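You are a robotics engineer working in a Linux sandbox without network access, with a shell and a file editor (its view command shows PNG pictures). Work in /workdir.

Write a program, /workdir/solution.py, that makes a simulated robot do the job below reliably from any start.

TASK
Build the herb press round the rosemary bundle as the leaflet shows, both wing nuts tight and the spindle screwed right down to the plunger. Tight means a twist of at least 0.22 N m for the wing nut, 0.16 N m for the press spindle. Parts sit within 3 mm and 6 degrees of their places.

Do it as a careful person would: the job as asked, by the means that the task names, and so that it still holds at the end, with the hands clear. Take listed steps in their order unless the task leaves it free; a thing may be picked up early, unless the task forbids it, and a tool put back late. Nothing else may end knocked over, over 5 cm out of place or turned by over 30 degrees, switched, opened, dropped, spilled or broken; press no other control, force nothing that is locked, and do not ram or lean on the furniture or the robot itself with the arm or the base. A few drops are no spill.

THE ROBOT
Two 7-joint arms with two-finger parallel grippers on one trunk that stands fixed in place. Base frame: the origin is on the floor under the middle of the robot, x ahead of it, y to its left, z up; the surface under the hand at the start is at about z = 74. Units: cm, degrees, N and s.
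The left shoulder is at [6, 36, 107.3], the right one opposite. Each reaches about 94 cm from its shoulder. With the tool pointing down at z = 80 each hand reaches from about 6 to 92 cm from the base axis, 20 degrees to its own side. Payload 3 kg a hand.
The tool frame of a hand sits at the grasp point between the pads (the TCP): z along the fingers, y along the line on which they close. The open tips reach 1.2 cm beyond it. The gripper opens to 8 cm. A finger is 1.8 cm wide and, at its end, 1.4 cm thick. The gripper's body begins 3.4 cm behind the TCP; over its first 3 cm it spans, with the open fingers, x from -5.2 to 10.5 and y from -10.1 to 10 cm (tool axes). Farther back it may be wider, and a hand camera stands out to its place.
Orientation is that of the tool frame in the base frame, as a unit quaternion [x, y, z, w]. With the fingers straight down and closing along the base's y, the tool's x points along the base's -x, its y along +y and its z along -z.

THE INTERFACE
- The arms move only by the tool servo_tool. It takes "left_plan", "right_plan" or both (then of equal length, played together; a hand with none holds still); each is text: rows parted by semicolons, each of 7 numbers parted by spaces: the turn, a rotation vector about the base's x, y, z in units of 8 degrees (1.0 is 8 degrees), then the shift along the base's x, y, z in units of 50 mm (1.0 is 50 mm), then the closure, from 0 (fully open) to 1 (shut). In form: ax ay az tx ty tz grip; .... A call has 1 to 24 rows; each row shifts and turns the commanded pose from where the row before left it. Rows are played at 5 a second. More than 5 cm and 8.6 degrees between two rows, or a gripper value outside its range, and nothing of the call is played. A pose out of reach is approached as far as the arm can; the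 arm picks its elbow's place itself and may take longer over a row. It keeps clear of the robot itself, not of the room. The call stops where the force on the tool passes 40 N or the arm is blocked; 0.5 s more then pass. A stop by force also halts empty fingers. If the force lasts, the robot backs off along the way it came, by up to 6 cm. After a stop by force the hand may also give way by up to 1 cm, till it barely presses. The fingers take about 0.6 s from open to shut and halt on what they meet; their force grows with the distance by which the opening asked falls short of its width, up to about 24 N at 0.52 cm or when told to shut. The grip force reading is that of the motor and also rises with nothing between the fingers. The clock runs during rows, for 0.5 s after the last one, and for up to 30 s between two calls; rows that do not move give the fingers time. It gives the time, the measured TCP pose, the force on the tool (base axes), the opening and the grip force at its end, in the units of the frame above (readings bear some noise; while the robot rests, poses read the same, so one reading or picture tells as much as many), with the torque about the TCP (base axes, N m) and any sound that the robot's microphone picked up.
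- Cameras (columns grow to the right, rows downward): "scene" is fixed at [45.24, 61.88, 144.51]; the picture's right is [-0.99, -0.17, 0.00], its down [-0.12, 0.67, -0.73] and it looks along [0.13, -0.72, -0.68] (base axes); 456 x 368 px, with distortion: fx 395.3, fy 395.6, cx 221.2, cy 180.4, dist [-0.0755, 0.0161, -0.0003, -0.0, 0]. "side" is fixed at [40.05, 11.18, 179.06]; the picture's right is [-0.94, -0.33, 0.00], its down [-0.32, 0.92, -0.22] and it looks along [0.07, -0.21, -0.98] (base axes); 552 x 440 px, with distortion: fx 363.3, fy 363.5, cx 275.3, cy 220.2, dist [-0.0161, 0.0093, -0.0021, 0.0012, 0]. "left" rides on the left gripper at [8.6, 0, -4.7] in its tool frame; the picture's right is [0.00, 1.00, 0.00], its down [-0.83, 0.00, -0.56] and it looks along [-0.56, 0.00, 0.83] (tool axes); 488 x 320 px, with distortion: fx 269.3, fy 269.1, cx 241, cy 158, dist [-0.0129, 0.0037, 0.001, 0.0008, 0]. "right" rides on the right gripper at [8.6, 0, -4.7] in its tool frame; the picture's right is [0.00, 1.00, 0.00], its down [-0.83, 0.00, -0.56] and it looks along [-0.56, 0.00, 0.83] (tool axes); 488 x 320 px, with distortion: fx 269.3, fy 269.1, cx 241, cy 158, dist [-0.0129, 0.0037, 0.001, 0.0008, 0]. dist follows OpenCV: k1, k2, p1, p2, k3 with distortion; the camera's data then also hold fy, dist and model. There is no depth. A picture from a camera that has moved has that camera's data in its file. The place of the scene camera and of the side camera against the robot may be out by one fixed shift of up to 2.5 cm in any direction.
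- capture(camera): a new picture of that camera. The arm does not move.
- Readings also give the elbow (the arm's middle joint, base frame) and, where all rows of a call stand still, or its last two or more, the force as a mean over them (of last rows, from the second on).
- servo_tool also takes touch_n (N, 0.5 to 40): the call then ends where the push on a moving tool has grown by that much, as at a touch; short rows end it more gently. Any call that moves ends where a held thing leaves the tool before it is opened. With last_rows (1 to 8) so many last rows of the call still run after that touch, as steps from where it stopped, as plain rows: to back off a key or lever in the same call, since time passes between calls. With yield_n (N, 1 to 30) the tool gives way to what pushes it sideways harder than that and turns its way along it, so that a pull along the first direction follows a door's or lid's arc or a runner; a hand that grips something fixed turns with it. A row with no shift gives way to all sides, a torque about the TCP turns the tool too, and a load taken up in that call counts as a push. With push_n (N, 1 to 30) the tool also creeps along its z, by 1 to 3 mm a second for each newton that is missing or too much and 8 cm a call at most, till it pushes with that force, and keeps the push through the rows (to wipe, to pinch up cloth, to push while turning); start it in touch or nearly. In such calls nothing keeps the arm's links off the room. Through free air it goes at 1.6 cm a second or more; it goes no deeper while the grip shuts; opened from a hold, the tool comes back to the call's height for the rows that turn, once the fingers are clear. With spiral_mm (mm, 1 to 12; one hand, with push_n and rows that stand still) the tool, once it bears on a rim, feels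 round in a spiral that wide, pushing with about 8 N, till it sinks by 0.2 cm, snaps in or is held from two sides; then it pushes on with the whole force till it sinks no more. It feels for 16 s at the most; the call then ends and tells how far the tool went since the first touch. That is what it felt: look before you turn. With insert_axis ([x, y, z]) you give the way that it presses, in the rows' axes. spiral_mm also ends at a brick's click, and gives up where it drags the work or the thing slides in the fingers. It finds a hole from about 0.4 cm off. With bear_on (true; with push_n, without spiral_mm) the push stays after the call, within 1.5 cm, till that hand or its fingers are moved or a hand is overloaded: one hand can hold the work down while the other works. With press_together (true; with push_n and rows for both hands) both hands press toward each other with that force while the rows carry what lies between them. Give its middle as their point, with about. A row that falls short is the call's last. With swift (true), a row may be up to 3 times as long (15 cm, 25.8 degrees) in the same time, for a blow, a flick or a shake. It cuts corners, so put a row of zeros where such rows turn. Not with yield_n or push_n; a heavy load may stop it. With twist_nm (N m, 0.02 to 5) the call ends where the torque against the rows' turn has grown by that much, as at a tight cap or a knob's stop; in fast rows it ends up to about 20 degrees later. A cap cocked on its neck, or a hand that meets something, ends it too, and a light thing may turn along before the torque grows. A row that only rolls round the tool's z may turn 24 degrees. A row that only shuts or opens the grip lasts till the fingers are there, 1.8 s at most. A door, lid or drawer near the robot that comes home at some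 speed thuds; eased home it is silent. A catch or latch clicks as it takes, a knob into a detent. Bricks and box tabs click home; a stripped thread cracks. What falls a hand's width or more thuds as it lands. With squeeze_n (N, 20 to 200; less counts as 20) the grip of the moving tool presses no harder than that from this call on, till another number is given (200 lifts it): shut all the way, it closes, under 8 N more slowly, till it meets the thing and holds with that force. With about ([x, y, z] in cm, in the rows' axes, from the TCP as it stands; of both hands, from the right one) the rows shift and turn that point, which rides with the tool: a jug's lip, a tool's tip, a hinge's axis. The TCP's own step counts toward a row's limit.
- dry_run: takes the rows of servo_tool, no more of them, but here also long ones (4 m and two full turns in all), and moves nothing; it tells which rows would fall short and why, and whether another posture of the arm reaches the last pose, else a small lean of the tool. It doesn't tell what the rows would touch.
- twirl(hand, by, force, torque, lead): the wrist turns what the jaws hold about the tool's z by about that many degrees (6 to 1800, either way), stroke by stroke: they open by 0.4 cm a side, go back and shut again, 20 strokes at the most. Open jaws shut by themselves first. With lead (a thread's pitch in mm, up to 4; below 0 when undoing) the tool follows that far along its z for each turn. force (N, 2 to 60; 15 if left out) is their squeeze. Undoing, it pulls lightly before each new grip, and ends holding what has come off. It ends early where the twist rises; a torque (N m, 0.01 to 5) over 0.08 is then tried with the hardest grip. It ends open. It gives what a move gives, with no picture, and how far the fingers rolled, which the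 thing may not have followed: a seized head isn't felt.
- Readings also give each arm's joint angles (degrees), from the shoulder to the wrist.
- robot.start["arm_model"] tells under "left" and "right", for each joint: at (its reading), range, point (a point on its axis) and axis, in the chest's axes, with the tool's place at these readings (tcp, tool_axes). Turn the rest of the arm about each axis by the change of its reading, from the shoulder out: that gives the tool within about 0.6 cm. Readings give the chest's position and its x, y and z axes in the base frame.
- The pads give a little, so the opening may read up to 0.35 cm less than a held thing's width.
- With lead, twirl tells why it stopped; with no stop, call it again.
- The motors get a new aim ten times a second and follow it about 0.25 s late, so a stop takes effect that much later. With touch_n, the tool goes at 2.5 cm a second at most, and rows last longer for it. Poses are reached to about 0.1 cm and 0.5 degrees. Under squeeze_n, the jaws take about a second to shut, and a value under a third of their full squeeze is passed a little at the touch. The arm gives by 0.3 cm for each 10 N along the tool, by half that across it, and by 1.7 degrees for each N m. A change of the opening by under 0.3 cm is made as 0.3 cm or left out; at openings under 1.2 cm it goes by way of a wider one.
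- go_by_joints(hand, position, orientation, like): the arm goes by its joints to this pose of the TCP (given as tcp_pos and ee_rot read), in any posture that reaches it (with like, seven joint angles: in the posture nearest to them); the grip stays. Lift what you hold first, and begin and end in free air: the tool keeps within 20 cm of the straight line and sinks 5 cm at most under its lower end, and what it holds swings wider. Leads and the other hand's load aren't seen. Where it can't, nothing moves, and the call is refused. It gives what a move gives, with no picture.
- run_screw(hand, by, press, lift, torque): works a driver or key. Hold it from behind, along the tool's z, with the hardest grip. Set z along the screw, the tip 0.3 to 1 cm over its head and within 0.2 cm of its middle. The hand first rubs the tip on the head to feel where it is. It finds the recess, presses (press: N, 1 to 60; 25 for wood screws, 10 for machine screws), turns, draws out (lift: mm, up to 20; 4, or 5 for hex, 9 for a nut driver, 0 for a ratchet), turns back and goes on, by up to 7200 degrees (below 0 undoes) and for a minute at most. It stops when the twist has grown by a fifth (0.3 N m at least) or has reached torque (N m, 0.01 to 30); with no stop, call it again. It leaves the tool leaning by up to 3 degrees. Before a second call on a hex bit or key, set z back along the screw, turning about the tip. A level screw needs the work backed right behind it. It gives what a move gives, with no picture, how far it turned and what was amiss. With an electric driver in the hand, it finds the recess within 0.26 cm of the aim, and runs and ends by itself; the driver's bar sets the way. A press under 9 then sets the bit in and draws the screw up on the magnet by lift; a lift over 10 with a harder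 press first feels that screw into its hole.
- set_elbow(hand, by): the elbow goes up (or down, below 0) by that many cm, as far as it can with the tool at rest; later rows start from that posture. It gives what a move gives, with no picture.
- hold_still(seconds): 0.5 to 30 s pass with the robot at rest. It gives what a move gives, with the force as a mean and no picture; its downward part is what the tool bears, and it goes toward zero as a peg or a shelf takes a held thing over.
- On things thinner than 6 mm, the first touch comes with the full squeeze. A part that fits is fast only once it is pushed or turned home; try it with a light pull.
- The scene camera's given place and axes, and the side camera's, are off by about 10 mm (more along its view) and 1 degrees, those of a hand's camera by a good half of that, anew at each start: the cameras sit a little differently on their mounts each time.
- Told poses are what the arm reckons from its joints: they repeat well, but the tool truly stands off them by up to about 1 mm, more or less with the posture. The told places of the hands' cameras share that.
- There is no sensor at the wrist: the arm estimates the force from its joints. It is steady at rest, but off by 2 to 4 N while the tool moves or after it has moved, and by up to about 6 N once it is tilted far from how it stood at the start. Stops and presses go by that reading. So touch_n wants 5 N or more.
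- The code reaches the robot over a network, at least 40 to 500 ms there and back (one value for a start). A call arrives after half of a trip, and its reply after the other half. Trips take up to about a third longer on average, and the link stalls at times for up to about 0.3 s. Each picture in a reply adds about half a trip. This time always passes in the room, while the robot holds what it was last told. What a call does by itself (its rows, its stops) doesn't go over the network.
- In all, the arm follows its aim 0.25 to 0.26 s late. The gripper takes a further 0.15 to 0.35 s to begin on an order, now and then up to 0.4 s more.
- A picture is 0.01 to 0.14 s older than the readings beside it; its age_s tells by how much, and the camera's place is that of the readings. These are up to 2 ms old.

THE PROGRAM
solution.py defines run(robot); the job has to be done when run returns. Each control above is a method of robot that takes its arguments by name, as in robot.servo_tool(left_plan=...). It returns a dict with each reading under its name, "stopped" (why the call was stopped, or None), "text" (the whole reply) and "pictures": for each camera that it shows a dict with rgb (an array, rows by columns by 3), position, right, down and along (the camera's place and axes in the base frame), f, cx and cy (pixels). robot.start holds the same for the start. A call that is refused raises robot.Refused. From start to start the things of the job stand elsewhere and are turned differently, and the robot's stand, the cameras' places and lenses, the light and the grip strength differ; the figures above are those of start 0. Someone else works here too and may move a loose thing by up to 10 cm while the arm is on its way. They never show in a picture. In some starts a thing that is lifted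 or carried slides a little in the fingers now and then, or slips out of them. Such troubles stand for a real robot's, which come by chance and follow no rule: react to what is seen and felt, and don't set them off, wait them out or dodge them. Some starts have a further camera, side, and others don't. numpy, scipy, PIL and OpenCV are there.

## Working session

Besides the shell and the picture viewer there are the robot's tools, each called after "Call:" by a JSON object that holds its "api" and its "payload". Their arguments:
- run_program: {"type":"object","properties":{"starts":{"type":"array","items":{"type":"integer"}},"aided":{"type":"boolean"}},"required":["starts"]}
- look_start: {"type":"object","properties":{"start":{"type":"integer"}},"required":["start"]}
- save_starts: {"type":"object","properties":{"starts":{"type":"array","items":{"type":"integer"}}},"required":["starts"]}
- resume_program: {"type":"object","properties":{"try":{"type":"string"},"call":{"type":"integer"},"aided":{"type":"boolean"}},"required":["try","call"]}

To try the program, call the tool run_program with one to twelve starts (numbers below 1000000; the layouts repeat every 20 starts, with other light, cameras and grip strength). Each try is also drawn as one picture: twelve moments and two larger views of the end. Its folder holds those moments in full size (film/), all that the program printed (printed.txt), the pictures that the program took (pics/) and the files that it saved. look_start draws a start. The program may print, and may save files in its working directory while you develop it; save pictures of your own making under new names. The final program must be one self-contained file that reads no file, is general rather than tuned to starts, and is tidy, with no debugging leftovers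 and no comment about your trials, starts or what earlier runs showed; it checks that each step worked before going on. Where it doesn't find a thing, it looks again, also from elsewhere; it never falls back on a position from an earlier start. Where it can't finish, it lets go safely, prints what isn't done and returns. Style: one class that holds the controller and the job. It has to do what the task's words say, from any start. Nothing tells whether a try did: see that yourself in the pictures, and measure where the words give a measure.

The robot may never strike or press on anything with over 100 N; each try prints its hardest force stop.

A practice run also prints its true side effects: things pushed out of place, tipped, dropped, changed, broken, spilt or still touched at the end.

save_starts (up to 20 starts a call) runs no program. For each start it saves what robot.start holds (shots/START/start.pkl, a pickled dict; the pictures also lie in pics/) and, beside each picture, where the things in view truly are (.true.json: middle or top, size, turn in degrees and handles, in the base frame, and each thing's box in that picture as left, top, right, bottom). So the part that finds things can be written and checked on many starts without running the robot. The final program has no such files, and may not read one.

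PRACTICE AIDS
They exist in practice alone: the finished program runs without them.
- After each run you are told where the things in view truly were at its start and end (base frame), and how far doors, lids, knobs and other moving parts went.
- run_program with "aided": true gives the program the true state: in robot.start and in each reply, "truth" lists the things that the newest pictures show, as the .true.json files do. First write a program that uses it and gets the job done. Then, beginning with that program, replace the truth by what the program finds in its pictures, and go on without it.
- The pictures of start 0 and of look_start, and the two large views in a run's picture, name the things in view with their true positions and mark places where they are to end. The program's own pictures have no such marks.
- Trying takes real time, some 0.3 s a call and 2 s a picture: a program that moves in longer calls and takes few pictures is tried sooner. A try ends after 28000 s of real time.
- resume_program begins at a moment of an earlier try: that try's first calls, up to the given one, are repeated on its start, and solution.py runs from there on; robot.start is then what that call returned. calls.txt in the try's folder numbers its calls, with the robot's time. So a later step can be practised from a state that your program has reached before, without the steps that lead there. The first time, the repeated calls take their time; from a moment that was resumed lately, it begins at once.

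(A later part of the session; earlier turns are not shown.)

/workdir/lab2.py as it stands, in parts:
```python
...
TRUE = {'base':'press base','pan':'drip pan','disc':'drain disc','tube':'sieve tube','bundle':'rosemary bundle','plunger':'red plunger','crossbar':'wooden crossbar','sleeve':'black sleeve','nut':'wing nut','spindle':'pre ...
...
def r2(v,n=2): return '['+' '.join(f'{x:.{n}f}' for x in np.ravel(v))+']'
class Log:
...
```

Call:
{"api": "run_program", "payload": {"starts": [240,241,243,246,248,250,251,252,254,256,258,259], "aided": true}}

```text
start 240: the program ran to its end; ended at 1132 s after 545 calls; force stops 1, the hardest at 40 N; side effects: none; picture: runs/025_start240/film.png
truly, at the start (base frame, cm): press base middle [67.1, -14.5, 81.5], turned 77.0 degrees; drip pan middle [47.1, 20.8, 76.4], turned -82.0 degrees; drain disc middle [72.7, 10.5, 75.8], turned 24.0 degrees; sieve tube middle [60.8, 27.9, 77.8], turned 63.0 degrees; rosemary bundle middle [69.9, 19.7, 77.3], turned 152.0 degrees; red plunger middle [63.9, 8.5, 76.5], turned -78.0 degrees; wooden crossbar middle [49.8, -44.9, 75.7], turned -86.0 degrees; black sleeve middle [67.2, -35.6, 80.3], turned -86.0 degrees; black sleeve middle [67.7, -42.6, 80.3], turned -86.0 degrees; wing nut middle [61.2, -33.8, 75.6], turned -163.0 degrees; wing nut middle [61.7, -42.4, 75.6], turned 18.0 degrees; press spindle middle [77.1, -46.2, 76.0], turned 22.0 degrees; parts board middle [59.1, 16.7, 74.4], turned -78.0 degrees; parts board middle [60.8, -45.1, 76.1], turned -86.0 degrees
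truly, at the end (base frame, cm): press base middle [66.1, -12.8, 81.5], turned 74.0 degrees; drip pan middle [66.1, -12.8, 77.2], turned -102.0 degrees; drain disc middle [66.1, -12.8, 77.0], turned -17.0 degrees; sieve tube middle [66.1, -12.7, 80.2], turned 59.0 degrees; rosemary bundle middle [66.1, -12.9, 79.7], turned 154.0 degrees; red plunger middle [66.1, -12.8, 83.9], turned -75.0 degrees; wooden crossbar middle [66.1, -12.8, 87.5], turned -105.0 degrees; black sleeve middle [64.0, -20.3, 81.1], turned -89.0 degrees; black sleeve middle [68.2, -5.3, 81.1], turned -83.0 degrees; wing nut middle [68.2, -5.3, 89.1], turned -83.0 degrees; wing nut middle [64.0, -20.3, 89.1], turned -102.0 degrees; press spindle middle [66.1, -12.8, 89.8], turned -16.0 degrees; parts board middle [60.8, -45.1, 76.1], turned -86.0 degrees; folded teal t-shirt middle [65.3, 59.6, 76.9], turned -89.0 degrees; folded grey t-shirt middle [67.0, 60.1, 74.9], turned -91.0 degrees
The press is built, with both wing nuts and the spindle tight.
t 1131.8 real 4025 MB 292

start 241: the program ran to its end; ended at 1003 s after 512 calls; force stops 0; side effects: none; picture: runs/025_start241/film.png
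truly, at the start (base frame, cm): press base middle [58.7, -4.3, 81.5], turned 26.0 degrees; drip pan middle [47.9, 17.8, 76.3], turned -179.0 degrees; drain disc middle [48.4, 32.4, 75.8], turned 139.0 degrees; sieve tube middle [69.6, 33.9, 77.8], turned 16.0 degrees; rosemary bundle middle [70.9, 23.9, 77.3], turned -93.0 degrees; red plunger middle [59.9, 18.6, 76.5], turned 42.0 degrees; wooden crossbar middle [51.7, -36.8, 75.7], turned -96.0 degrees; black sleeve middle [67.5, -26.9, 80.3], turned -91.0 degrees; black sleeve middle [67.3, -33.9, 80.3], turned -91.0 degrees; wing nut middle [58.9, -24.6, 75.6], turned -85.0 degrees; wing nut middle [60.7, -37.1, 75.6], turned -37.0 degrees; press spindle middle [71.1, -41.0, 76.4], turned 0.0 degrees; parts board middle [60.3, -35.7, 76.1], turned -91.0 degrees; parts board middle [58.7, 31.5, 74.4], turned -94.0 degrees
truly, at the end (base frame, cm): press base middle [58.8, -4.3, 81.5], turned 26.0 degrees; drip pan middle [58.8, -4.3, 77.2], turned 125.0 degrees; drain disc middle [58.8, -4.3, 77.0], turned -170.0 degrees; sieve tube middle [58.8, -4.2, 80.2], turned 41.0 degrees; rosemary bundle middle [58.8, -4.2, 79.7], turned -141.0 degrees; red plunger middle [58.8, -4.2, 83.9], turned 9.0 degrees; wooden crossbar middle [58.8, -4.2, 87.5], turned -154.0 degrees; black sleeve middle [51.7, -7.7, 81.1], turned -87.0 degrees; black sleeve middle [65.8, -0.8, 81.1], turned -85.0 degrees; wing nut middle [51.8, -7.7, 89.1], turned -65.0 degrees; wing nut middle [65.7, -0.8, 89.1], turned -63.0 degrees; press spindle middle [58.8, -4.2, 89.8], turned 55.0 degrees; parts board middle [60.3, -35.8, 76.1], turned -91.0 degrees; parts board middle [58.7, 31.5, 74.4], turned -94.0 degrees; folded teal t-shirt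 middle [65.3, 69.6, 76.9], turned -89.0 degrees; folded grey t-shirt middle [67.0, 70.1, 74.9], turned -91.0 degrees
The press is built, with both wing nuts and the spindle tight.
t 1003.2 real 3860 MB 295

start 243: the program ran to its end; ended at 1027 s after 553 calls; force stops 0; side effects: none; picture: runs/025_start243/film.png
truly, at the start (base frame, cm): press base middle [76.7, 2.9, 81.5], turned -10.0 degrees; drip pan middle [59.7, 23.2, 76.4], turned 114.0 degrees; drain disc middle [86.0, 33.1, 75.8], turned 88.0 degrees; sieve tube middle [75.1, 42.2, 77.8], turned 31.0 degrees; rosemary bundle middle [76.0, 29.1, 77.3], turned -55.0 degrees; red plunger middle [75.8, 19.2, 76.5], turned 97.0 degrees; wooden crossbar middle [69.4, -38.9, 75.7], turned -58.0 degrees; black sleeve middle [81.0, -17.8, 80.3], turned -92.0 degrees; black sleeve middle [80.7, -24.8, 80.3], turned -92.0 degrees; wing nut middle [70.1, -13.3, 75.6], turned -171.0 degrees; wing nut middle [72.8, -22.9, 75.6], turned -155.0 degrees; press spindle middle [85.0, -28.8, 76.4], turned 89.0 degrees; parts board middle [73.6, -26.5, 76.1], turned -92.0 degrees; parts board middle [74.7, 31.9, 74.4], turned -96.0 degrees
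truly, at the end (base frame, cm): press base middle [67.6, 0.1, 81.5], turned -22.0 degrees; drip pan middle [67.5, 0.2, 77.2], turned 120.0 degrees; drain disc middle [67.6, 0.2, 77.0], turned 171.0 degrees; sieve tube middle [67.6, 0.2, 80.2], turned -1.0 degrees; rosemary bundle middle [67.5, 0.3, 79.7], turned -69.0 degrees; red plunger middle [67.6, 0.2, 83.9], turned 71.0 degrees; wooden crossbar middle [67.6, 0.1, 87.5], turned -23.0 degrees; black sleeve middle [60.4, 3.1, 81.1], turned -101.0 degrees; black sleeve middle [74.8, -2.9, 81.1], turned -91.0 degrees; wing nut middle [60.3, 3.1, 89.1], turned -85.0 degrees; wing nut middle [74.8, -2.9, 89.1], turned -97.0 degrees; press spindle middle [67.6, 0.1, 89.8], turned -21.0 degrees; parts board middle [74.7, 31.9, 74.4], turned -96.0 degrees
The press is built, with both wing nuts and the spindle tight.
t 1026.8 real 3787 MB 268

start 246: the program ran to its end; ended at 1114 s after 619 calls; force stops 0; side effects: none; picture: runs/025_start246/film.png
truly, at the start (base frame, cm): press base middle [71.8, -2.2, 81.5], turned 108.0 degrees; drip pan middle [57.3, 23.2, 76.4], turned 96.0 degrees; drain disc middle [53.4, 40.0, 75.7], turned -138.0 degrees; sieve tube middle [54.3, 12.6, 77.5], turned -79.0 degrees; rosemary bundle middle [79.2, 30.3, 77.3], turned 176.0 degrees; red plunger middle [79.1, 19.4, 76.5], turned -163.0 degrees; wooden crossbar middle [59.4, -37.9, 75.7], turned 115.0 degrees; black sleeve middle [75.5, -22.2, 80.3], turned -80.0 degrees; black sleeve middle [76.7, -29.0, 80.3], turned -80.0 degrees; wing nut middle [62.1, -22.3, 75.6], turned -58.0 degrees; wing nut middle [67.6, -32.2, 75.9], turned -80.0 degrees; press spindle middle [69.8, -40.8, 76.4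], turned 114.0 degrees; parts board middle [69.1, 26.7, 74.4], turned -89.0 degrees; parts board middle [70.1, -32.2, 76.1], turned -80.0 degrees
truly, at the end (base frame, cm): press base middle [71.8, -2.3, 81.5], turned 108.0 degrees; drip pan middle [71.8, -2.3, 77.2], turned 108.0 degrees; drain disc middle [71.8, -2.2, 77.0], turned 136.0 degrees; sieve tube middle [71.8, -2.1, 80.2], turned -105.0 degrees; rosemary bundle middle [71.8, -2.1, 79.7], turned -161.0 degrees; red plunger middle [71.8, -2.2, 83.9], turned -141.0 degrees; wooden crossbar middle [71.8, -2.2, 87.5], turned 108.0 degrees; black sleeve middle [74.3, -9.7, 81.1], turned -80.0 degrees; black sleeve middle [69.4, 5.2, 81.1], turned -79.0 degrees; wing nut middle [69.4, 5.2, 89.1], turned -96.0 degrees; wing nut middle [74.2, -9.7, 89.1], turned -80.0 degrees; press spindle middle [71.8, -2.2, 89.8], turned -60.0 degrees; parts board middle [70.2, -33.3, 76.1], turned -80.0 degrees; parts board middle [69.1, 26.7, 74.4], turned -89.0 degrees
The press is built, with both wing nuts and the spindle tight.
t 1113.8 real 4014 MB 312

start 248: the program ran to its end; ended at 1025 s after 532 calls; force stops 0; side effects: none; picture: runs/025_start248/film.png
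truly, at the start (base frame, cm): press base middle [62.9, -7.2, 81.5], turned 143.0 degrees; drip pan middle [61.3, 20.4, 76.4], turned 158.0 degrees; drain disc middle [74.8, 29.7, 75.8], turned -2.0 degrees; sieve tube middle [53.6, 35.9, 77.8], turned 94.0 degrees; rosemary bundle middle [71.6, 17.5, 77.3], turned 15.0 degrees; red plunger middle [64.8, 9.4, 76.5], turned -8.0 degrees; wooden crossbar middle [80.1, -42.0, 75.7], turned -69.0 degrees; black sleeve middle [70.8, -30.0, 80.3], turned -84.0 degrees; black sleeve middle [71.6, -36.9, 80.3], turned -84.0 degrees; wing nut middle [51.6, -31.6, 75.6], turned -86.0 degrees; wing nut middle [61.1, -46.4, 75.6], turned 7.0 degrees; press spindle middle [71.0, -49.5, 76.4], turned 127.0 degrees; parts board middle [64.6, 22.2, 74.4], turned -100.0 degrees; parts board middle [64.9, -39.7, 76.1], turned -84.0 degrees
truly, at the end (base frame, cm): press base middle [62.9, -7.2, 81.5], turned 142.0 degrees; drip pan middle [62.9, -7.2, 77.2], turned 173.0 degrees; drain disc middle [63.0, -7.3, 77.0], turned -23.0 degrees; sieve tube middle [63.0, -7.2, 80.2], turned 61.0 degrees; rosemary bundle middle [63.0, -7.2, 79.7], turned -8.0 degrees; red plunger middle [62.9, -7.3, 83.9], turned -7.0 degrees; wooden crossbar middle [63.0, -7.3, 87.5], turned -38.0 degrees; black sleeve middle [69.0, -12.1, 81.1], turned -88.0 degrees; black sleeve middle [56.8, -2.5, 81.1], turned -76.0 degrees; wing nut middle [69.1, -12.0, 89.1], turned -99.0 degrees; wing nut middle [56.7, -2.5, 89.1], turned -77.0 degrees; press spindle middle [63.0, -7.3, 89.8], turned 36.0 degrees; parts board middle [64.9, -39.7, 76.1], turned -84.0 degrees; folded teal t-shirt middle [70.3, 64.6, 76.9], turned -89.0 degrees; folded grey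 t-shirt middle [72.0, 65.1, 74.9], turned -91.0 degrees; parts board middle [64.6, 22.2, 74.4], turned -100.0 degrees
The press is built, with both wing nuts and the spindle tight.
t 1024.9 real 3891 MB 288

start 250: the program ran to its end; ended at 1734 s after 779 calls; force stops 0; side effects: none; picture: runs/025_start250/film.png
truly, at the start (base frame, cm): press base middle [81.1, -12.3, 81.5], turned -16.0 degrees; drip pan middle [60.4, 3.5, 76.4], turned -9.0 degrees; drain disc middle [82.7, 23.8, 75.8], turned -108.0 degrees; sieve tube middle [72.2, 26.3, 77.8], turned -169.0 degrees; rosemary bundle middle [77.7, 9.7, 77.3], turned 92.0 degrees; red plunger middle [84.1, 4.2, 76.5], turned 149.0 degrees; wooden crossbar middle [65.9, -38.3, 75.7], turned -89.0 degrees; black sleeve middle [83.8, -30.1, 80.3], turned -89.0 degrees; black sleeve middle [83.9, -37.1, 80.3], turned -89.0 degrees; wing nut middle [79.1, -31.2, 75.6], turned -142.0 degrees; wing nut middle [78.3, -35.7, 75.6], turned 174.0 degrees; press spindle middle [85.4, -42.9, 76.4], turned 143.0 degrees; parts board middle [72.8, 13.5, 74.4], turned -93.0 degrees; parts board middle [76.9, -39.2, 76.1], turned -89.0 degrees
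truly, at the end (base frame, cm): press base middle [65.1, -14.3, 81.5], turned -35.0 degrees; drip pan middle [65.1, -14.3, 77.2], turned 53.0 degrees; drain disc middle [65.1, -14.3, 77.0], turned -114.0 degrees; sieve tube middle [65.2, -14.3, 80.2], turned 177.0 degrees; rosemary bundle middle [65.3, -14.2, 79.7], turned 75.0 degrees; red plunger middle [65.2, -14.3, 83.9], turned -173.0 degrees; wooden crossbar middle [65.1, -14.3, 87.5], turned -34.0 degrees; black sleeve middle [71.6, -18.8, 81.1], turned -90.0 degrees; black sleeve middle [58.7, -9.9, 81.1], turned -85.0 degrees; wing nut middle [71.5, -18.8, 89.1], turned -101.0 degrees; wing nut middle [58.7, -9.9, 89.1], turned 82.0 degrees; press spindle middle [65.1, -14.3, 89.8], turned 145.0 degrees; parts board middle [77.1, -39.3, 76.1], turned -89.0 degrees
The press is built, with both wing nuts and the spindle tight.
t 1734.2 real 4780 MB 318

start 251: the program ran to its end; ended at 1063 s after 572 calls; force stops 0; side effects: none; picture: runs/025_start251/film.png
truly, at the start (base frame, cm): press base middle [63.8, 2.8, 81.5], turned -89.0 degrees; drip pan middle [45.0, 26.7, 76.4], turned -115.0 degrees; drain disc middle [60.0, 26.6, 75.8], turned -75.0 degrees; sieve tube middle [66.2, 45.3, 77.8], turned 89.0 degrees; rosemary bundle middle [69.1, 28.7, 77.3], turned -15.0 degrees; red plunger middle [72.6, 17.8, 76.2], turned 137.0 degrees; wooden crossbar middle [46.9, -37.0, 75.7], turned 130.0 degrees; black sleeve middle [65.8, -20.6, 80.3], turned -87.0 degrees; black sleeve middle [66.2, -27.6, 80.3], turned -87.0 degrees; wing nut middle [53.6, -23.5, 75.6], turned 167.0 degrees; wing nut middle [59.4, -30.7, 75.6], turned 148.0 degrees; press spindle middle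 [69.7, -35.3, 76.4], turned 118.0 degrees; parts board middle [59.4, -30.0, 76.1], turned -87.0 degrees; parts board middle [57.7, 32.8, 74.4], turned -92.0 degrees
truly, at the end (base frame, cm): press base middle [63.8, 2.8, 81.5], turned -89.0 degrees; drip pan middle [63.9, 2.9, 77.2], turned -129.0 degrees; drain disc middle [63.9, 2.8, 77.0], turned -112.0 degrees; sieve tube middle [63.9, 2.9, 80.2], turned 85.0 degrees; red plunger middle [63.8, 2.9, 83.9], turned 94.0 degrees; wooden crossbar middle [63.8, 2.9, 87.5], turned 91.0 degrees; black sleeve middle [63.9, -4.9, 81.1], turned -91.0 degrees; black sleeve middle [63.6, 10.6, 81.1], turned -90.0 degrees; wing nut middle [63.7, 10.6, 89.1], turned -69.0 degrees; wing nut middle [63.9, -5.0, 89.1], turned -87.0 degrees; press spindle middle [63.8, 2.9, 89.8], turned 90.0 degrees; parts board middle [57.7, 32.8, 74.4], turned -92.0 degrees; parts board middle [59.5, -30.1, 76.1], turned -86.0 degrees; folded teal t-shirt middle [65.3, 74.6, 76.9], turned -89.0 degrees; folded grey t-shirt middle [67.0, 75.1, 74.9], turned -91.0 degrees
The press is built, with both wing nuts and the spindle tight.
t 1063.0 real 3690 MB 293

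start 252: the program ran to its end; ended at 991 s after 551 calls; force stops 0; side effects: none; picture: runs/025_start252/film.png
truly, at the start (base frame, cm): press base middle [70.9, -12.3, 81.5], turned 165.0 degrees; drip pan middle [55.3, 11.2, 76.4], turned 95.0 degrees; drain disc middle [72.6, 30.0, 75.8], turned 137.0 degrees; sieve tube middle [66.2, 5.9, 77.8], turned -154.0 degrees; rosemary bundle middle [76.9, 19.2, 77.3], turned 71.0 degrees; red plunger middle [84.5, 13.7, 76.5], turned 76.0 degrees; wooden crossbar middle [59.9, -41.8, 75.7], turned -95.0 degrees; black sleeve middle [78.5, -35.4, 80.3], turned -95.0 degrees; black sleeve middle [77.9, -42.4, 80.3], turned -95.0 degrees; wing nut middle [72.1, -36.6, 75.6], turned 16.0 degrees; wing nut middle [67.6, -47.8, 75.6], turned 135.0 degrees; press spindle middle [75.2, -57.7, 75.9], turned -90.0 degrees; parts board middle [69.8, 18.5, 74.4], turned -84.0 degrees; parts board middle [70.7, -43.8, 76.1], turned -95.0 degrees; leaflet middle [101.2, -8.9, 87.3], turned -92.0 degrees
truly, at the end (base frame, cm): press base middle [68.8, -10.0, 81.5], turned 157.0 degrees; drip pan middle [68.8, -10.0, 77.2], turned 123.0 degrees; drain disc middle [68.8, -9.9, 77.0], turned 129.0 degrees; sieve tube middle [68.9, -9.9, 80.2], turned -140.0 degrees; rosemary bundle middle [68.9, -9.7, 79.7], turned 65.0 degrees; red plunger middle [68.9, -9.8, 83.9], turned 40.0 degrees; wooden crossbar middle [68.8, -10.0, 87.5], turned -24.0 degrees; black sleeve middle [61.7, -6.9, 81.1], turned -92.0 degrees; black sleeve middle [76.0, -13.1, 81.1], turned -87.0 degrees; wing nut middle [61.6, -6.9, 89.1], turned -73.0 degrees; wing nut middle [76.0, -13.1, 89.1], turned 95.0 degrees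; press spindle middle [68.8, -10.0, 89.8], turned -69.0 degrees; parts board middle [70.7, -43.8, 76.1], turned -95.0 degrees; folded teal t-shirt middle [75.3, 59.6, 76.9], turned -89.0 degrees; folded grey t-shirt middle [77.0, 60.1, 74.9], turned -91.0 degrees
The press is built, with both wing nuts and the spindle tight.
t 990.9 real 3667 MB 299

start 254: the program ran to its end; ended at 1365 s after 703 calls; force stops 0; side effects: none; picture: runs/025_start254/film.png
truly, at the start (base frame, cm): press base middle [62.6, -4.4, 81.5], turned -74.0 degrees; drip pan middle [52.1, 27.4, 76.4], turned 69.0 degrees; drain disc middle [57.6, 40.7, 75.7], turned -149.0 degrees; sieve tube middle [67.0, 41.8, 77.5], turned 7.0 degrees; rosemary bundle middle [74.9, 32.2, 77.3], turned -19.0 degrees; red plunger middle [75.0, 13.5, 76.5], turned -16.0 degrees; wooden crossbar middle [59.8, -41.6, 75.7], turned -56.0 degrees; black sleeve middle [72.1, -23.5, 80.3], turned -86.0 degrees; black sleeve middle [72.6, -30.5, 80.3], turned -86.0 degrees; wing nut middle [65.8, -24.8, 75.6], turned 48.0 degrees; wing nut middle [62.0, -29.5, 75.6], turned -16.0 degrees; press spindle middle [73.7, -42.7, 76.4], turned 138.0 degrees; parts board middle [65.7, -32.9, 76.1], turned -86.0 degrees; parts board middle [65.9, 26.7, 74.4], turned -90.0 degrees
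truly, at the end (base frame, cm): press base middle [62.5, -2.7, 81.5], turned -79.0 degrees; drip pan middle [62.4, -2.7, 77.2], turned 61.0 degrees; drain disc middle [62.3, -2.7, 77.0], turned 116.0 degrees; sieve tube middle [62.4, -2.8, 80.2], turned 3.0 degrees; rosemary bundle middle [62.2, -2.8, 79.7], turned -20.0 degrees; red plunger middle [62.4, -2.8, 83.9], turned 3.0 degrees; wooden crossbar middle [62.4, -2.7, 87.5], turned -79.0 degrees; black sleeve middle [64.0, -10.4, 81.1], turned -92.0 degrees; black sleeve middle [61.0, 4.9, 81.1], turned -87.0 degrees; wing nut middle [64.0, -10.3, 89.1], turned -88.0 degrees; wing nut middle [60.9, 4.9, 89.1], turned 110.0 degrees; press spindle middle [62.4, -2.7, 89.8], turned 96.0 degrees; parts board middle [65.7, -33.0, 76.1], turned -86.0 degrees; parts board middle [65.9, 26.7, 74.4], turned -90.0 degrees; folded teal t-shirt middle [70.3, 69.6, 76.9], turned -89.0 degrees; folded grey t-shirt middle [72.0, 70.1, 74.9], turned -91.0 degrees
The press is built, with both wing nuts and the spindle tight.
t 1365.1 real 4320 MB 311

start 256: the program ran to its end; ended at 1050 s after 589 calls; force stops 0; side effects: none; picture: runs/025_start256/film.png
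truly, at the start (base frame, cm): press base middle [68.8, 1.9, 81.5], turned -27.0 degrees; drip pan middle [59.2, 20.4, 76.4], turned -2.0 degrees; drain disc middle [55.7, 43.4, 75.8], turned 166.0 degrees; sieve tube middle [73.4, 43.8, 77.8], turned 29.0 degrees; rosemary bundle middle [70.6, 26.8, 77.3], turned -53.0 degrees; red plunger middle [74.7, 17.5, 76.2], turned -12.0 degrees; wooden crossbar middle [49.6, -16.2, 75.5], turned -97.0 degrees; black sleeve middle [72.5, -18.1, 80.3], turned -97.0 degrees; black sleeve middle [71.6, -25.1, 80.3], turned -97.0 degrees; wing nut middle [63.9, -18.3, 75.6], turned 70.0 degrees; wing nut middle [59.9, -32.0, 75.6], turned 118.0 degrees; press spindle middle [68.8, -36.6, 76.4], turned 144.0 degrees; parts board middle [64.4, -26.1, 76.1], turned -97.0 degrees; parts board middle [64.3, 32.9, 74.4], turned -94.0 degrees; leaflet middle [97.9, -4.8, 87.3], turned -86.0 degrees
truly, at the end (base frame, cm): press base middle [68.7, 1.8, 81.5], turned -27.0 degrees; drip pan middle [68.8, 1.9, 77.2], turned -8.0 degrees; drain disc middle [68.8, 2.0, 77.0], turned 143.0 degrees; sieve tube middle [68.8, 2.1, 80.2], turned -12.0 degrees; rosemary bundle middle [69.0, 2.1, 79.7], turned -67.0 degrees; red plunger middle [68.8, 2.0, 83.9], turned 46.0 degrees; wooden crossbar middle [68.8, 1.9, 87.5], turned -27.0 degrees; black sleeve middle [61.8, 5.4, 81.1], turned -96.0 degrees; black sleeve middle [75.7, -1.7, 81.1], turned -93.0 degrees; wing nut middle [61.8, 5.4, 89.1], turned -77.0 degrees; wing nut middle [75.7, -1.7, 89.1], turned -90.0 degrees; press spindle middle [68.8, 1.9, 89.8], turned -163.0 degrees; parts board middle [64.3, 32.9, 74.4], turned -94.0 degrees; parts board middle [64.5, -26.2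, 76.1], turned -97.0 degrees
The press is built, with both wing nuts and the spindle tight.
t 1050.2 real 3713 MB 299

start 258: the program ran to its end; ended at 1076 s after 570 calls; force stops 0; side effects: none; picture: runs/025_start258/film.png
truly, at the start (base frame, cm): press base middle [68.6, -13.6, 81.5], turned 38.0 degrees; drip pan middle [76.0, 9.6, 76.4], turned 85.0 degrees; drain disc middle [53.7, 31.8, 75.8], turned -114.0 degrees; sieve tube middle [61.7, 27.4, 77.8], turned -172.0 degrees; rosemary bundle middle [63.6, 17.3, 77.3], turned -40.0 degrees; red plunger middle [66.2, 10.4, 76.5], turned -91.0 degrees; wooden crossbar middle [49.8, -47.7, 75.6], turned 106.0 degrees; black sleeve middle [72.2, -32.5, 80.3], turned -87.0 degrees; black sleeve middle [72.6, -39.4, 80.3], turned -87.0 degrees; wing nut middle [53.5, -29.4, 75.6], turned 161.0 degrees; wing nut middle [60.2, -40.0, 75.6], turned 105.0 degrees; press spindle middle [66.0, -50.1, 76.5], turned -94.0 degrees; parts board middle [65.7, -41.9, 76.1], turned -87.0 degrees; parts board middle [63.4, 19.5, 74.4], turned -91.0 degrees
truly, at the end (base frame, cm): press base middle [66.2, -11.4, 81.5], turned 38.0 degrees; drip pan middle [66.3, -11.3, 77.2], turned 94.0 degrees; drain disc middle [66.3, -11.3, 77.0], turned -157.0 degrees; sieve tube middle [66.3, -11.3, 80.2], turned 133.0 degrees; rosemary bundle middle [66.3, -11.2, 79.7], turned -84.0 degrees; red plunger middle [66.3, -11.4, 83.9], turned -116.0 degrees; wooden crossbar middle [66.3, -11.4, 87.5], turned 38.0 degrees; black sleeve middle [72.4, -6.7, 81.1], turned -91.0 degrees; black sleeve middle [60.1, -16.2, 81.1], turned -82.0 degrees; wing nut middle [72.4, -6.6, 89.1], turned 72.0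 degrees; wing nut middle [60.1, -16.2, 89.1], turned -85.0 degrees; press spindle middle [66.3, -11.4, 89.8], turned -112.0 degrees; parts board middle [65.8, -41.7, 76.1], turned -87.0 degrees; folded teal t-shirt middle [70.3, 59.6, 76.9], turned -89.0 degrees; folded grey t-shirt middle [72.0, 60.1, 74.9], turned -91.0 degrees
The press is built, with both wing nuts and the spindle tight.
t 1075.7 real 3902 MB 298

start 259: the program ran to its end; ended at 1232 s after 645 calls; force stops 0; side effects: none; picture: runs/025_start259/film.png
truly, at the start (base frame, cm): press base middle [69.2, 9.0, 81.5], turned 0.0 degrees; drip pan middle [62.1, 25.7, 76.4], turned -59.0 degrees; drain disc middle [50.1, 48.5, 75.8], turned 41.0 degrees; sieve tube middle [59.6, 51.5, 77.5], turned -11.0 degrees; rosemary bundle middle [66.4, 40.6, 77.3], turned -164.0 degrees; red plunger middle [76.4, 31.0, 76.5], turned 42.0 degrees; wooden crossbar middle [50.5, -11.4, 75.7], turned -116.0 degrees; black sleeve middle [72.4, -12.1, 80.3], turned -90.0 degrees; black sleeve middle [72.4, -19.1, 80.3], turned -90.0 degrees; wing nut middle [62.3, -6.1, 74.8], turned -159.0 degrees; wing nut middle [60.1, -22.8, 75.6], turned -2.0 degrees; press spindle middle [64.5, -34.7, 75.9], turned -25.0 degrees; parts board middle [65.4, -21.1, 76.1], turned -90.0 degrees; parts board middle [64.6, 36.3, 74.4], turned -91.0 degrees
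truly, at the end (base frame, cm): press base middle [63.0, 8.0, 81.5], turned -12.0 degrees; drip pan middle [63.0, 8.1, 77.2], turned -41.0 degrees; drain disc middle [63.0, 8.1, 77.0], turned 14.0 degrees; sieve tube middle [63.1, 8.1, 80.2], turned -46.0 degrees; rosemary bundle middle [63.1, 8.3, 79.7], turned -161.0 degrees; red plunger middle [63.0, 8.1, 83.9], turned 16.0 degrees; wooden crossbar middle [63.0, 8.1, 87.5], turned 168.0 degrees; black sleeve middle [55.4, 9.6, 81.1], turned -95.0 degrees; black sleeve middle [70.6, 6.5, 81.1], turned -80.0 degrees; wing nut middle [70.6, 6.5, 89.1], turned -85.0 degrees; wing nut middle [55.3, 9.6, 89.1], turned 123.0 degrees; press spindle middle [63.0, 8.1, 89.8], turned -94.0 degrees; parts board middle [64.7, 36.3, 74.4], turned -91.0 degrees; parts board middle [65.4, -21.1, 76.1], turned -90.0 degrees
The press is built, with both wing nuts and the spindle tight.
t 1232.3 real 4092 MB 317
```

```bash
cd /workdir; python an.py '025_*' | cut -c1-420; cat > t60.py <<'E'
from lab2 import *
for d in sorted(glob.glob('runs/'+sys.argv[1])):
    L=Log(os.path.basename(d)); T={}; out=[]; last=None
    for k,l in enumerate(L.raw):
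        for t in l['truth'] or []: T[t['name']]=t
        if 'rosemary bundle' in T and abs(T['rosemary bundle']['centre'][2]-79.7)<.15:
            b=np.array(T['press base']['centre'][:2])
            s=' '.join(r2(np.array(T[TRUE[x]]['centre'][:2])-b,1) for x in ('tube','bundle'))
            if s!=last and np.linalg.norm(np.array(T['rosemary bundle']['centre'][:2])-b)<1: out.append(f"n{l['n']}:{s}")
            last=s
    print(d[9:],' | '.join(out)[:400])
E
python t60.py '025_*'; grep -A14 '> centre_bundle' runs/025_start256/out.txt | cut -c1-220 | head -40
```

```text
025_start240 
  base: g FORCE35 el 
  sleeve t288 n140: g MISS(spindle) >base F(spindle) 
  nut t414 n206: F g >board g >block el g >base screw+ F 
  nut t669 n332: F g >board p- sd >block p- >block p- >block p- >block p- >board g >block MISS(spindle) F(spindle) g >base screw+ F 
  spindle t949 n465: g >crossbar g screw+ F 
  end 1131.8 real 4025 []
025_start241 
  pan t38 n27: el g- F el el g >base 
  crossbar t363 n196: MISS(nut) g >base F(nut) 
  nut t404 n221: el g >block g >base screw+ F 
  nut t601 n319: F g >block g >base screw+ F 
  spindle t813 n425: F g >crossbar g screw+ F 
  end 1003.2 real 3860 []
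025_start243 
  base: el g el 
  disc t134 n65: g >board g >pan 
  nut t372 n220: F g >block g >base screw+ F 
  nut t577 n330: F g >board g >block el g >base screw+ F 
  spindle t818 n458: g >crossbar i- c- g screw+ F 
  end 1026.8 real 3787 []
025_start246 
  disc t96 n48: MISS(disc) c- g- F g >pan 
  sleeve t248 n146: g >base el 
  nut t346 n207: F g >base screw+ F 
  nut t507 n291: F g SLIP305 F g m- >board p- sd >block p- >block p- >board MISS(nut) c- F g >board SLIP350 p- F g >block el g >base screw+ F 
  spindle t828 n472: c- g- F g >block i- MISS(spindle) c- F g >crossbar i- i- g screw+ F 
  end 1113.8 real 4014 []
025_start248 
  pan t39 n27: el MISS(pan) c- g- F g >base el 
  bundle t210 n109: F g >tube 
  nut t385 n213: F g >block MISS(nut) F el g >base screw+ F 
  nut t611 n328: g >block g >base screw+ F 
  spindle t807 n426: F g sd >board c- F g >crossbar g screw+ F 
  end 1024.9 real 3891 []
025_start250 
  base: g el g 
  crossbar t435 n199: g >base el 
  nut t471 n219: F MISS(spindle) g >board F(spindle) SLIP258 g- F el g- F g sd >board MISS(nut) c- F g- F g sd >board c- F g >base screw+ F 
  nut t1009 n458: F g >board g- F g sd >board c- F g >board g- F g >block g >base screw+ F 
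  spindle t1490 n681: g >board c- F g >crossbar g screw+ F 
  end 1734.2 real 4780 []
025_start251 
  pan t35 n27: el g >base 
  bundle t160 n87: F MISS(bundle) c- g- F MISS(plunger) g >tube F(plunger) 
  nut t383 n219: F g >board el g >block SLIP258 p- F g >base screw+ F 
  nut t636 n356: F g >board g >block g >base screw+ F 
  spindle t869 n478: g sd >board g >crossbar el g screw+ F 
  end 1063.0 real 3690 []
025_start252 
  base: g el 
  sleeve t237 n140: g >base SLIP152 p- F g >base 
  nut t388 n230: F g MISS(spindle) sd >board F(spindle) g >block g >base screw+ F 
  nut t624 n360: F g >block el g >base screw+ F 
  spindle t838 n477: g >crossbar g screw+ F 
  end 990.9 real 3667 []
025_start254 
  base: el g el 
  bundle t204 n103: g >tube SLIP114 p- F g >tube MISS(nut) F(nut) el g- F g- F g F 
  nut t502 n274: g >block g >base screw+ F 
  nut t701 n373: F g >block el SLIP394 p- F g >board el g >block SLIP446 p- F g- F g >block g >base screw+ F 
  spindle t1137 n595: g sd >board c- F g >crossbar i- g screw+ F el 
  end 1365.1 real 4320 []
025_start256 
  pan t33 n27: F el g >base 
  tube t135 n73: F g >disc 
  bundle t173 n98: F el g- F g >tube 
  crossbar t357 n211: g sd >board c- F el g >base 
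  nut t419 n256: F MISS(nut) g >board F g >block g >base screw+ F 
  nut t656 n387: g >block g >base screw+ F 
  spindle t847 n483: F g sd >board c- F g >crossbar g screw+ F 
  end 1050.2 real 3713 []
025_start258 
  base: g 
  plunger t224 n120: g >tube el 
  crossbar t329 n181: g >base i- 
  nut t370 n210: F el g >board el g >block g >base el screw+ F 
  nut t612 n337: F g >board p- sd >board p- >board p- >board p- >board p- >board MISS(nut) c- F MISS(spindle) g >base screw+ F(spindle) F 
  spindle t865 n462: g sd >board el c- F g >crossbar g screw+ F 
  end 1075.7 real 3902 []
025_start259 
  base: el g el 
  bundle t197 n102: F g >tube 
  nut t369 n206: F el g >board g >block SLIP243 p- F g >board c- F el g- F g >block g >base screw+ F 
  nut t738 n404: F g sd >board g >block g >base SLIP461 p- F g >base screw+ F 
  spindle t1030 n556: g >crossbar i- g screw+ F 
  end 1232.3 real 4092 []
start240 n121:[0.0 0.0] [0.1 -0.1] | n461:[0.0 0.1] [0.0 -0.1]
start241 n136:[0.0 0.0] [0.0 0.1] | n155:[0.1 0.1] [0.0 0.1] | n315:[0.1 0.1] [0.1 0.1] | n421:[0.0 0.1] [0.0 0.1]
start243 n141:[0.0 0.1] [-0.1 0.3] | n493:[0.0 0.1] [-0.1 0.2]
start246 n127:[0.0 0.1] [-0.1 0.1] | n146:[0.0 0.1] [-0.1 0.2] | n287:[0.0 0.1] [0.0 0.2] | n468:[0.0 0.2] [0.0 0.2]
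start248 n134:[0.1 0.0] [0.2 0.1] | n324:[0.1 0.0] [0.2 0.0] | n422:[0.1 0.0] [0.1 0.0]
start250 n139:[0.1 0.1] [0.2 0.2] | n454:[0.1 0.0] [0.2 0.1]
start251 n134:[0.1 0.0] [0.0 0.0] | n159:[0.1 0.1] [0.1 0.0] | n566:[0.1 0.1] [0.0 0.0]
start252 n121:[0.0 0.1] [0.0 0.2] | n356:[0.1 0.1] [0.0 0.2] | n473:[0.1 0.1] [0.1 0.3]
start254 n140:[-0.2 -0.1] [-0.3 0.0] | n159:[-0.2 0.1] [-0.4 0.1] | n175:[-0.2 -0.1] [-0.4 0.0] | n190:[0.0 -0.1] [-0.2 0.0] | n369:[-0.1 -0.1] [-0.3 -0.1] | n591:[-0.1 -0.1] [-0.3 0.0] | n652:[-0.1 -0.1] [-0.3 -0.1]
start256 n151:[0.1 0.2] [0.2 0.2] | n479:[0.1 0.3] [0.3 0.3]
start258 n120:[0.1 0.1] [0.0 0.2] | n140:[0.1 0.0] [0.0 0.2] | n333:[0.1 0.1] [0.1 0.2]
start259 n127:[0.1 0.2] [0.1 0.3] | n146:[0.1 0.1] [0.1 0.3] | n400:[0.0 0.1] [0.1 0.3] | n552:[0.1 0.1] [0.1 0.2] | n590:[0.1 0.1] [0.1 0.3]
  > centre_bundle bundle [68.98 2.21 79.70] tilt 0.0 sc 1.00 ERR [-0.02 0.11 -0.00] ttilt 0 yaw -28/-67 t=261.9 n=151 r=1020
  < centre_bundle = False 
< install = None 
> install plunger [74.66 17.55 76.14] tilt 17.9 sc 0.98 ERR [-0.04 0.05 -0.06] ttilt 18 yaw -50/-12 on tube [0.0 0.0 5.0] t=261.9 n=151 r=1020
  - plan plunger [74.66 17.55 76.14] tilt 17.9 sc 0.98 ERR [-0.04 0.05 -0.06] ttilt 18 yaw -50/-12 list39 = way(l [74.7 17.3 77.0] lean 8 roll -46 str 65 glean -12 at [0.0 0.0 2.6] cost 0.4) 
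  > grasp plunger [74.66 17.55 76.14] tilt 17.9 sc 0.98 ERR [-0.04 0.05 -0.06] ttilt 18 yaw -50/-12 way(l [74.7 17.3 77.0] lean 8 roll -46 str 65 glean -12 at [0.0 0.0 2.6] cost 0.4) t=261.9 n=153 r=1025
    - confirm plunger [74.68 17.58 76.14] tilt 17.5 sc 0.98 ERR [-0.02 0.08 -0.06] ttilt 18 yaw -52/-12 view51 = True plunger [74.68 17.58 76.14] tilt 17.5 sc 0.98 ERR [-0.02 0.08 -0.06] ttilt 18 yaw -52/-12 rate 1.03
    . 156 l1  p=[75.12, 17.15, 81.41] F=[0.4, 1.4, 0.4] M=0.01 w=4.7 g=0.1 q=[23 76 -28 61 -83]  
    . 157 l9 {'touch_n': 9} p=[74.69, 17.34, 76.92] F=[0.6, 1.3, 3.0] M=-0.02 w=4.7 g=0.2 q=[22 76 -29 57 -82]  
    . 158 l1 {'squeeze_n': 200} p=[74.69, 17.33, 76.92] F=[0.6, 1.3, 3.0] M=-0.02 w=1.76 g=35.3 q=[22 76 -29 57 -82]  
  < grasp = True 
  . 159 l6 {'touch_n': 15} p=[75.23, 17.14, 82.94] F=[-0.1, 0.7, -0.4] M=-0.15 w=1.76 g=34.8 q=[23 76 -27 62 -83]  
  - measure_load view52 = True plunger [75.22 17.40 82.09] tilt 17.5 sc 0.98 ERR [0.02 0.10 -0.11] ttilt 18 yaw -53/-12 held [0.54 0.00 2.54] ax [-0.21 0.00 -0.98] x [-0.49 0.87 0.10] 1.19 []
  > put on tube [0.0 0.0 5.0] t=276.6 n=160 r=1055
    - measure_load view53 = True plunger [68.92 2.03 87.37] tilt 0.1 sc 0.98 ERR [0.02 0.03 -0.13] ttilt 0 yaw 2/44 held [0.54 0.00 2.54] ax [-0.21 0.00 -0.98] x [-0.49 0.87 0.10] 1.08 [0.7]
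```

```bash
cd /workdir && grep -n -A60 '> centre_bundle' runs/025_start254/out.txt | grep -vE 'look_round|follow_press|> look_closer' | cut -c1-250 | head -64; grep -h -A1 '> centre_bundle' runs/025_*/out.txt | cut -c1-120
```

```text
205:  > centre_bundle bundle [62.15 -2.65 79.74] tilt 0.0 sc 1.00 ERR [0.05 0.05 0.04] ttilt 0 yaw 88/-19 t=339.1 n=179 r=1096
206-    - plan tube [62.46 -2.65 80.20] tilt 0.0 sc 1.00 ERR [0.16 0.15 0.00] ttilt 0 yaw 164/4 list34 = way(r [62.5 -2.7 81.8] lean 0 roll -16 str 57 glean 0 at [0.0 0.0 4.6] cost 0.1) 
207-    > grasp tube [62.46 -2.65 80.20] tilt 0.0 sc 1.00 ERR [0.16 0.15 0.00] ttilt 0 yaw 164/4 way(r [62.5 -2.7 81.8] lean 0 roll -16 str 57 glean 0 at [0.0 0.0 4.6] cost 0.1) t=339.1 n=180 r=1102
208-      - confirm tube [62.26 -2.60 80.20] tilt 0.0 sc 1.00 ERR [-0.04 0.20 -0.00] ttilt 0 yaw 164/4 view53 = True tube [62.26 -2.60 80.20] tilt 0.0 sc 1.00 ERR [-0.04 0.20 -0.00] ttilt 0 yaw 164/4 rate 1.09
209-      . 183 r1  p=[62.2, -2.64, 86.28] F=[0.3, -0.9, -1.2] M=-0.11 w=7.59 g=0.1 q=[14 103 -11 44 -22]  
210-      . 184 r9 {'touch_n': 9} p=[62.28, -2.69, 81.74] F=[0.7, -0.2, -1.3] M=-0.06 w=7.59 g=0.1 q=[12 103 -12 40 -21]  
211-      . 185 r1 {'squeeze_n': 200} p=[62.28, -2.67, 81.77] F=[1.3, -0.4, -1.7] M=-0.06 w=4.92 g=39.5 q=[13 103 -12 40 -21]  
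212-    < grasp = True 
213-    . 186 r3 {'touch_n': 8} p=[62.39, -2.66, 81.78] F=[0.2, -0.3, -1.3] M=-0.1 w=4.92 g=39.1 q=[13 102 -12 40 -21]  
214-    . 187 r1  p=[62.48, -2.73, 81.77] F=[0.6, -0.2, -1.7] M=-0.1 w=7.62 g=0.1 q=[13 102 -12 40 -21]  
215-  < centre_bundle = True 
216-  > find bundle [62.15 -2.65 79.74] tilt 0.0 sc 0.00 ERR [-0.15 0.05 0.04] ttilt 0 yaw 88/-19 t=353.8 n=188 r=1143
221-    < look_closer = bundle [62.29 -2.69 79.74] tilt 0.6 sc 1.07 ERR [-0.01 0.01 0.04] ttilt 0 yaw -1/-19 
222-  < find = True bundle [62.29 -2.68 79.73] tilt 0.0 sc 1.00 ERR [-0.01 0.02 0.03] ttilt 0 yaw -1/-19
223:  > centre_bundle bundle [62.29 -2.68 79.73] tilt 0.0 sc 1.00 ERR [-0.01 0.02 0.03] ttilt 0 yaw -1/-19 t=364.3 n=194 r=1165
224-  < centre_bundle = False 
225-< install = None 
226-> install plunger [75.02 13.36 76.58] tilt 0.0 sc 1.17 ERR [0.02 -0.14 0.08] ttilt 0 yaw 40/-16 on tube [0.0 0.0 5.0] t=364.3 n=194 r=1165
227-  - plan plunger [75.02 13.36 76.58] tilt 0.0 sc 1.17 ERR [0.02 -0.14 0.08] ttilt 0 yaw 40/-16 list76 = way(l [75.0 13.4 77.5] lean 0 roll 13 str 64 glean 0 at [0.0 0.0 2.6] cost 0.4) 
228-  > grasp plunger [75.02 13.36 76.58] tilt 0.0 sc 1.17 ERR [0.02 -0.14 0.08] ttilt 0 yaw 40/-16 way(l [75.0 13.4 77.5] lean 0 roll 13 str 64 glean 0 at [0.0 0.0 2.6] cost 0.4) t=371.4 n=197 r=1181
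229-    - confirm plunger [75.04 13.34 76.50] tilt 0.0 sc 1.17 ERR [0.04 -0.16 0.00] ttilt 0 yaw 40/-16 view57 = True plunger [75.04 13.34 76.50] tilt 0.0 sc 1.17 ERR [0.04 -0.16 0.00] ttilt 0 yaw 40/-16 rate 1.23
230-    . 200 l1  p=[75.09, 13.36, 81.91] F=[-0.9, -0.8, 0.2] M=-0.01 w=4.75 g=0.1 q=[-16 81 16 50 -40]  
231-    . 201 l9 {'touch_n': 9} p=[75.09, 13.34, 77.4] F=[-1.0, 0.3, 1.7] M=0.04 w=4.75 g=0.1 q=[-14 79 16 47 -40]  
232-    . 202 l1 {'squeeze_n': 200} p=[75.07, 13.36, 77.35] F=[-0.8, 0.5, 1.4] M=0.04 w=1.78 g=39.2 q=[-14 79 16 47 -40]  
233-  < grasp = True 
234-  . 203 l5 {'touch_n': 15} p=[75.05, 13.38, 83.38] F=[-1.1, -0.3, -1.9] M=-0.09 w=1.78 g=39.2 q=[-15 81 14 51 -40]  
235-  - measure_load view58 = True plunger [75.06 13.38 82.47] tilt 0.1 sc 1.17 ERR [0.06 -0.12 -0.03] ttilt 0 yaw 40/-16 held [-0.00 0.00 2.60] ax [-0.00 -0.00 -1.00] x [0.00 1.00 0.00] 1.20 []
236-  > put on tube [0.0 0.0 5.0] t=386.4 n=204 r=1217
237-    - measure_load view59 = True plunger [62.47 -2.64 87.39] tilt 0.4 sc 1.17 ERR [-0.03 -0.14 -0.01] ttilt 0 yaw 59/3 held [-0.00 0.00 2.60] ax [-0.00 -0.00 -1.00] x [0.00 1.00 0.00] 1.19 [0.76]
239-    . 208 l1  p=[62.41, -2.8, 88.35] F=[1.0, 1.9, -2.5] M=-0.1 w=1.78 g=39.0 q=[-18 95 14 49 -4]  
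240-    > insert left [62.43 -2.80 84.90] on tube [0.0 0.0 5.0] [0.00 0.00 0.00] t=390.8 n=208 r=1233
241-      . 209 l5 {'touch_n': 8} p=[62.44, -2.78, 86.39] F=[-0.9, 1.5, -0.2] M=0.12 w=1.78 g=38.5 q=[-17 95 14 48 -4]  
242-        . 210 l11 {'touch_n': 6} p=[62.42, -2.83, 84.76] F=[-1.8, 1.6, -0.3] M=0.01 w=1.78 g=38.9 q=[-17 95 15 46 -5]  
243-      - lower left 84.90 = None left -0.14
244-    < insert = True 
245-  < put = True 
246-  > let_go on tube [0.0 0.0 5.0] t=395.3 n=210 r=1245
247-    . 211 l1  p=[62.41, -2.83, 84.76] F=[-1.6, 1.5, -0.5] M=0.0 w=4.79 g=0.1 q=[-17 95 15 46 -5]  
248-    . 213 l1  p=[62.39, -2.82, 91.76] F=[-0.8, -0.1, -2.0] M=0.09 w=7.99 g=0.1 q=[-19 94 13 53 -4]  
250-    - confirm plunger [62.41 -2.85 83.90] tilt 0.0 sc 1.17 ERR [-0.09 -0.15 -0.00] ttilt 0 yaw 60/4 view60 = True plunger [62.41 -2.85 83.90] tilt 0.0 sc 1.17 ERR [-0.09 -0.15 -0.00] ttilt 0 yaw 60/4 rate 1.27
251-  < let_go = None 
252-< install = None 
253-> install sleeve [72.15 -23.51 80.32] tilt 0.0 sc 1.29 ERR [0.05 -0.01 0.02] ttilt 0 yaw -16/-86 on base [-7.8 0.0 1.6] t=399.7 n=214 r=1257
254-  - plan sleeve [72.15 -23.51 80.32] tilt 0.0 sc 1.29 ERR [0.05 -0.01 0.02] ttilt 0 yaw -16/-86 list89 = way(r [72.2 -23.5 84.0] lean 0 roll 3 str 59 glean 0 at [0.0 0.0 9.2] cost 0.6) 
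255-  > grasp sleeve [72.15 -23.51 80.32] tilt 0.0 sc 1.29 ERR [0.05 -0.01 0.02] ttilt 0 yaw -16/-86 way(r [72.2 -23.5 84.0] lean 0 roll 3 str 59 glean 0 at [0.0 0.0 9.2] cost 0.6) t=405.6 n=217 r=1271
256-    - confirm sleeve [72.12 -23.47 80.34] tilt 0.0 sc 1.29 ERR [0.02 0.03 0.04] ttilt 0 yaw -15/-86 view61 = True sleeve [72.12 -23.47 80.34] tilt 0.0 sc 1.29 ERR [0.02 0.03 0.04] ttilt 0 yaw -15/-86 rate 1.05
257-    . 220 r1  p=[72.12, -23.54, 88.49] F=[0.3, -1.3, -3.2] M=-0.16 w=4.59 g=0.0 q=[14 98 -11 48 -43]  
258-    . 221 r9 {'touch_n': 9} p=[72.13, -23.59, 84.02] F=[1.7, -1.1, -0.9] M=-0.06 w=4.59 g=0.1 q=[13 98 -12 44 -42]  
259-    . 222 r1 {'squeeze_n': 200} p=[72.13, -23.6, 84.0] F=[1.6, -1.2, -0.8] M=-0.07 w=1.85 g=39.0 q=[13 98 -12 44 -42]  
260-  < grasp = True 
261-  . 223 r6 {'touch_n': 15} p=[72.16, -23.57, 90.03] F=[1.6, -1.6, -1.1] M=-0.03 w=1.85 g=39.2 q=[14 98 -10 50 -43]  
262-  - measure_load view62 = True sleeve [72.18 -23.55 86.31] tilt 0.1 sc 1.29 ERR [-0.02 -0.05 0.01] ttilt 0 yaw -15/-87 held [-0.00 -0.00 9.20] ax [-0.00 -0.00 -1.00] x [-0.26 -0.97 0.00] 1.41 [0.94]
263-  > put on base [-7.8 0.0 1.6] t=418.9 n=224 r=1305
264-    - measure_load view63 = True sleeve [64.05 -10.46 96.97] tilt 0.2 sc 1.29 ERR [-0.05 -0.06 -0.03] ttilt 0 yaw -18/-90 held [-0.00 -0.00 9.20] ax [-0.00 -0.00 -1.00] x [-0.26 -0.97 0.00] 1.40 []
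266-    . 228 r1  p=[63.99, -10.4, 100.75] F=[0.7, -1.3, -3.4] M=-0.1 w=1.85 g=39.0 q=[19 104 -7 58 -28]  
267-    > insert right [64.04 -10.34 86.60] on base [-7.8 0.0 1.6] [0.00 0.00 0.00] t=423.6 n=228 r=1317
268-      . 229 r5 {'touch_n': 8} p=[64.05, -10.39, 98.82] F=[1.2, -0.8, -1.3] M=-0.07 w=1.85 g=39.0 q=[19 105 -8 56 -28]  
269-        . 230 r24 {'touch_n': 6} p=[64.02, -10.38, 91.06] F=[0.3, 1.1, -2.8] M=-0.05 w=1.85 g=39.0 q=[18 108 -11 47 -26]  
270-        . 231 r15 {'touch_n': 6} p=[64.01, -10.39, 86.47] F=[0.1, -2.7, -2.1] M=-0.02 w=1.85 g=38.6 q=[16 108 -12 42 -25]  
271-      - lower right 86.60 = None left -0.13
272-    < insert = True 
273-  < put = True 
274-  > let_go on base [-7.8 0.0 1.6] t=434.4 n=231 r=1347
275-    . 232 r1  p=[64.01, -10.4, 86.48] F=[0.2, -2.4, -1.7] M=-0.01 w=4.55 g=0.0 q=[16 108 -12 42 -25]  
  > centre_bundle bundle [66.10 -12.83 79.70] tilt 0.0 sc 1.00 ERR [-0.10 0.07 -0.00] ttilt 0 yaw 46/153 t=256.3 n=121 r
  < centre_bundle = False 
--
  > centre_bundle bundle [58.79 -4.26 79.70] tilt 0.0 sc 1.00 ERR [0.09 -0.06 -0.00] ttilt 0 yaw -50/-141 t=255.8 n=136 
  < centre_bundle = False 
--
  > centre_bundle bundle [67.62 0.48 79.70] tilt 0.0 sc 1.00 ERR [0.12 -0.02 -0.00] ttilt 0 yaw -21/-68 t=248.0 n=141 r=
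  < centre_bundle = False 
--
  > centre_bundle bundle [71.70 -1.92 79.70] tilt 0.0 sc 1.00 ERR [-0.00 0.18 -0.00] ttilt 0 yaw 19/-161 t=222.2 n=127 r
  < centre_bundle = False 
--
  > centre_bundle bundle [63.10 -7.01 79.70] tilt 0.0 sc 1.00 ERR [-0.00 0.09 -0.00] ttilt 0 yaw 54/-8 t=252.4 n=134 r=1
  < centre_bundle = False 
--
  > centre_bundle bundle [65.26 -14.04 79.70] tilt 0.0 sc 1.00 ERR [-0.04 0.06 -0.00] ttilt 0 yaw -19/76 t=313.2 n=139 r
  < centre_bundle = False 
--
  > centre_bundle bundle [63.78 2.86 79.70] tilt 0.0 sc 1.00 ERR [-0.02 0.06 -0.00] ttilt 0 yaw 1/-12 t=251.2 n=140 r=91
  < centre_bundle = False 
--
  > centre_bundle bundle [68.72 -9.72 79.70] tilt 0.0 sc 1.00 ERR [-0.08 0.08 -0.00] ttilt 0 yaw -98/66 t=210.2 n=121 r=
  < centre_bundle = False 
--
  > centre_bundle bundle [62.15 -2.65 79.74] tilt 0.0 sc 1.00 ERR [0.05 0.05 0.04] ttilt 0 yaw 88/-19 t=339.1 n=179 r=10
    - plan tube [62.46 -2.65 80.20] tilt 0.0 sc 1.00 ERR [0.16 0.15 0.00] ttilt 0 yaw 164/4 list34 = way(r [62.5 -2.7 81
--
  > centre_bundle bundle [62.29 -2.68 79.73] tilt 0.0 sc 1.00 ERR [-0.01 0.02 0.03] ttilt 0 yaw -1/-19 t=364.3 n=194 r=1
  < centre_bundle = False 
--
  > centre_bundle bundle [68.98 2.21 79.70] tilt 0.0 sc 1.00 ERR [-0.02 0.11 -0.00] ttilt 0 yaw -28/-67 t=261.9 n=151 r=
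  < centre_bundle = False 
--
  > centre_bundle bundle [66.21 -11.19 79.70] tilt 0.0 sc 1.00 ERR [0.01 0.01 -0.00] ttilt 0 yaw -43/-84 t=224.7 n=120 r
  < centre_bundle = False 
--
  > centre_bundle bundle [63.15 8.42 79.70] tilt 0.0 sc 1.00 ERR [0.05 0.02 -0.00] ttilt 0 yaw 15/-161 t=239.0 n=127 r=9
  < centre_bundle = False 
```

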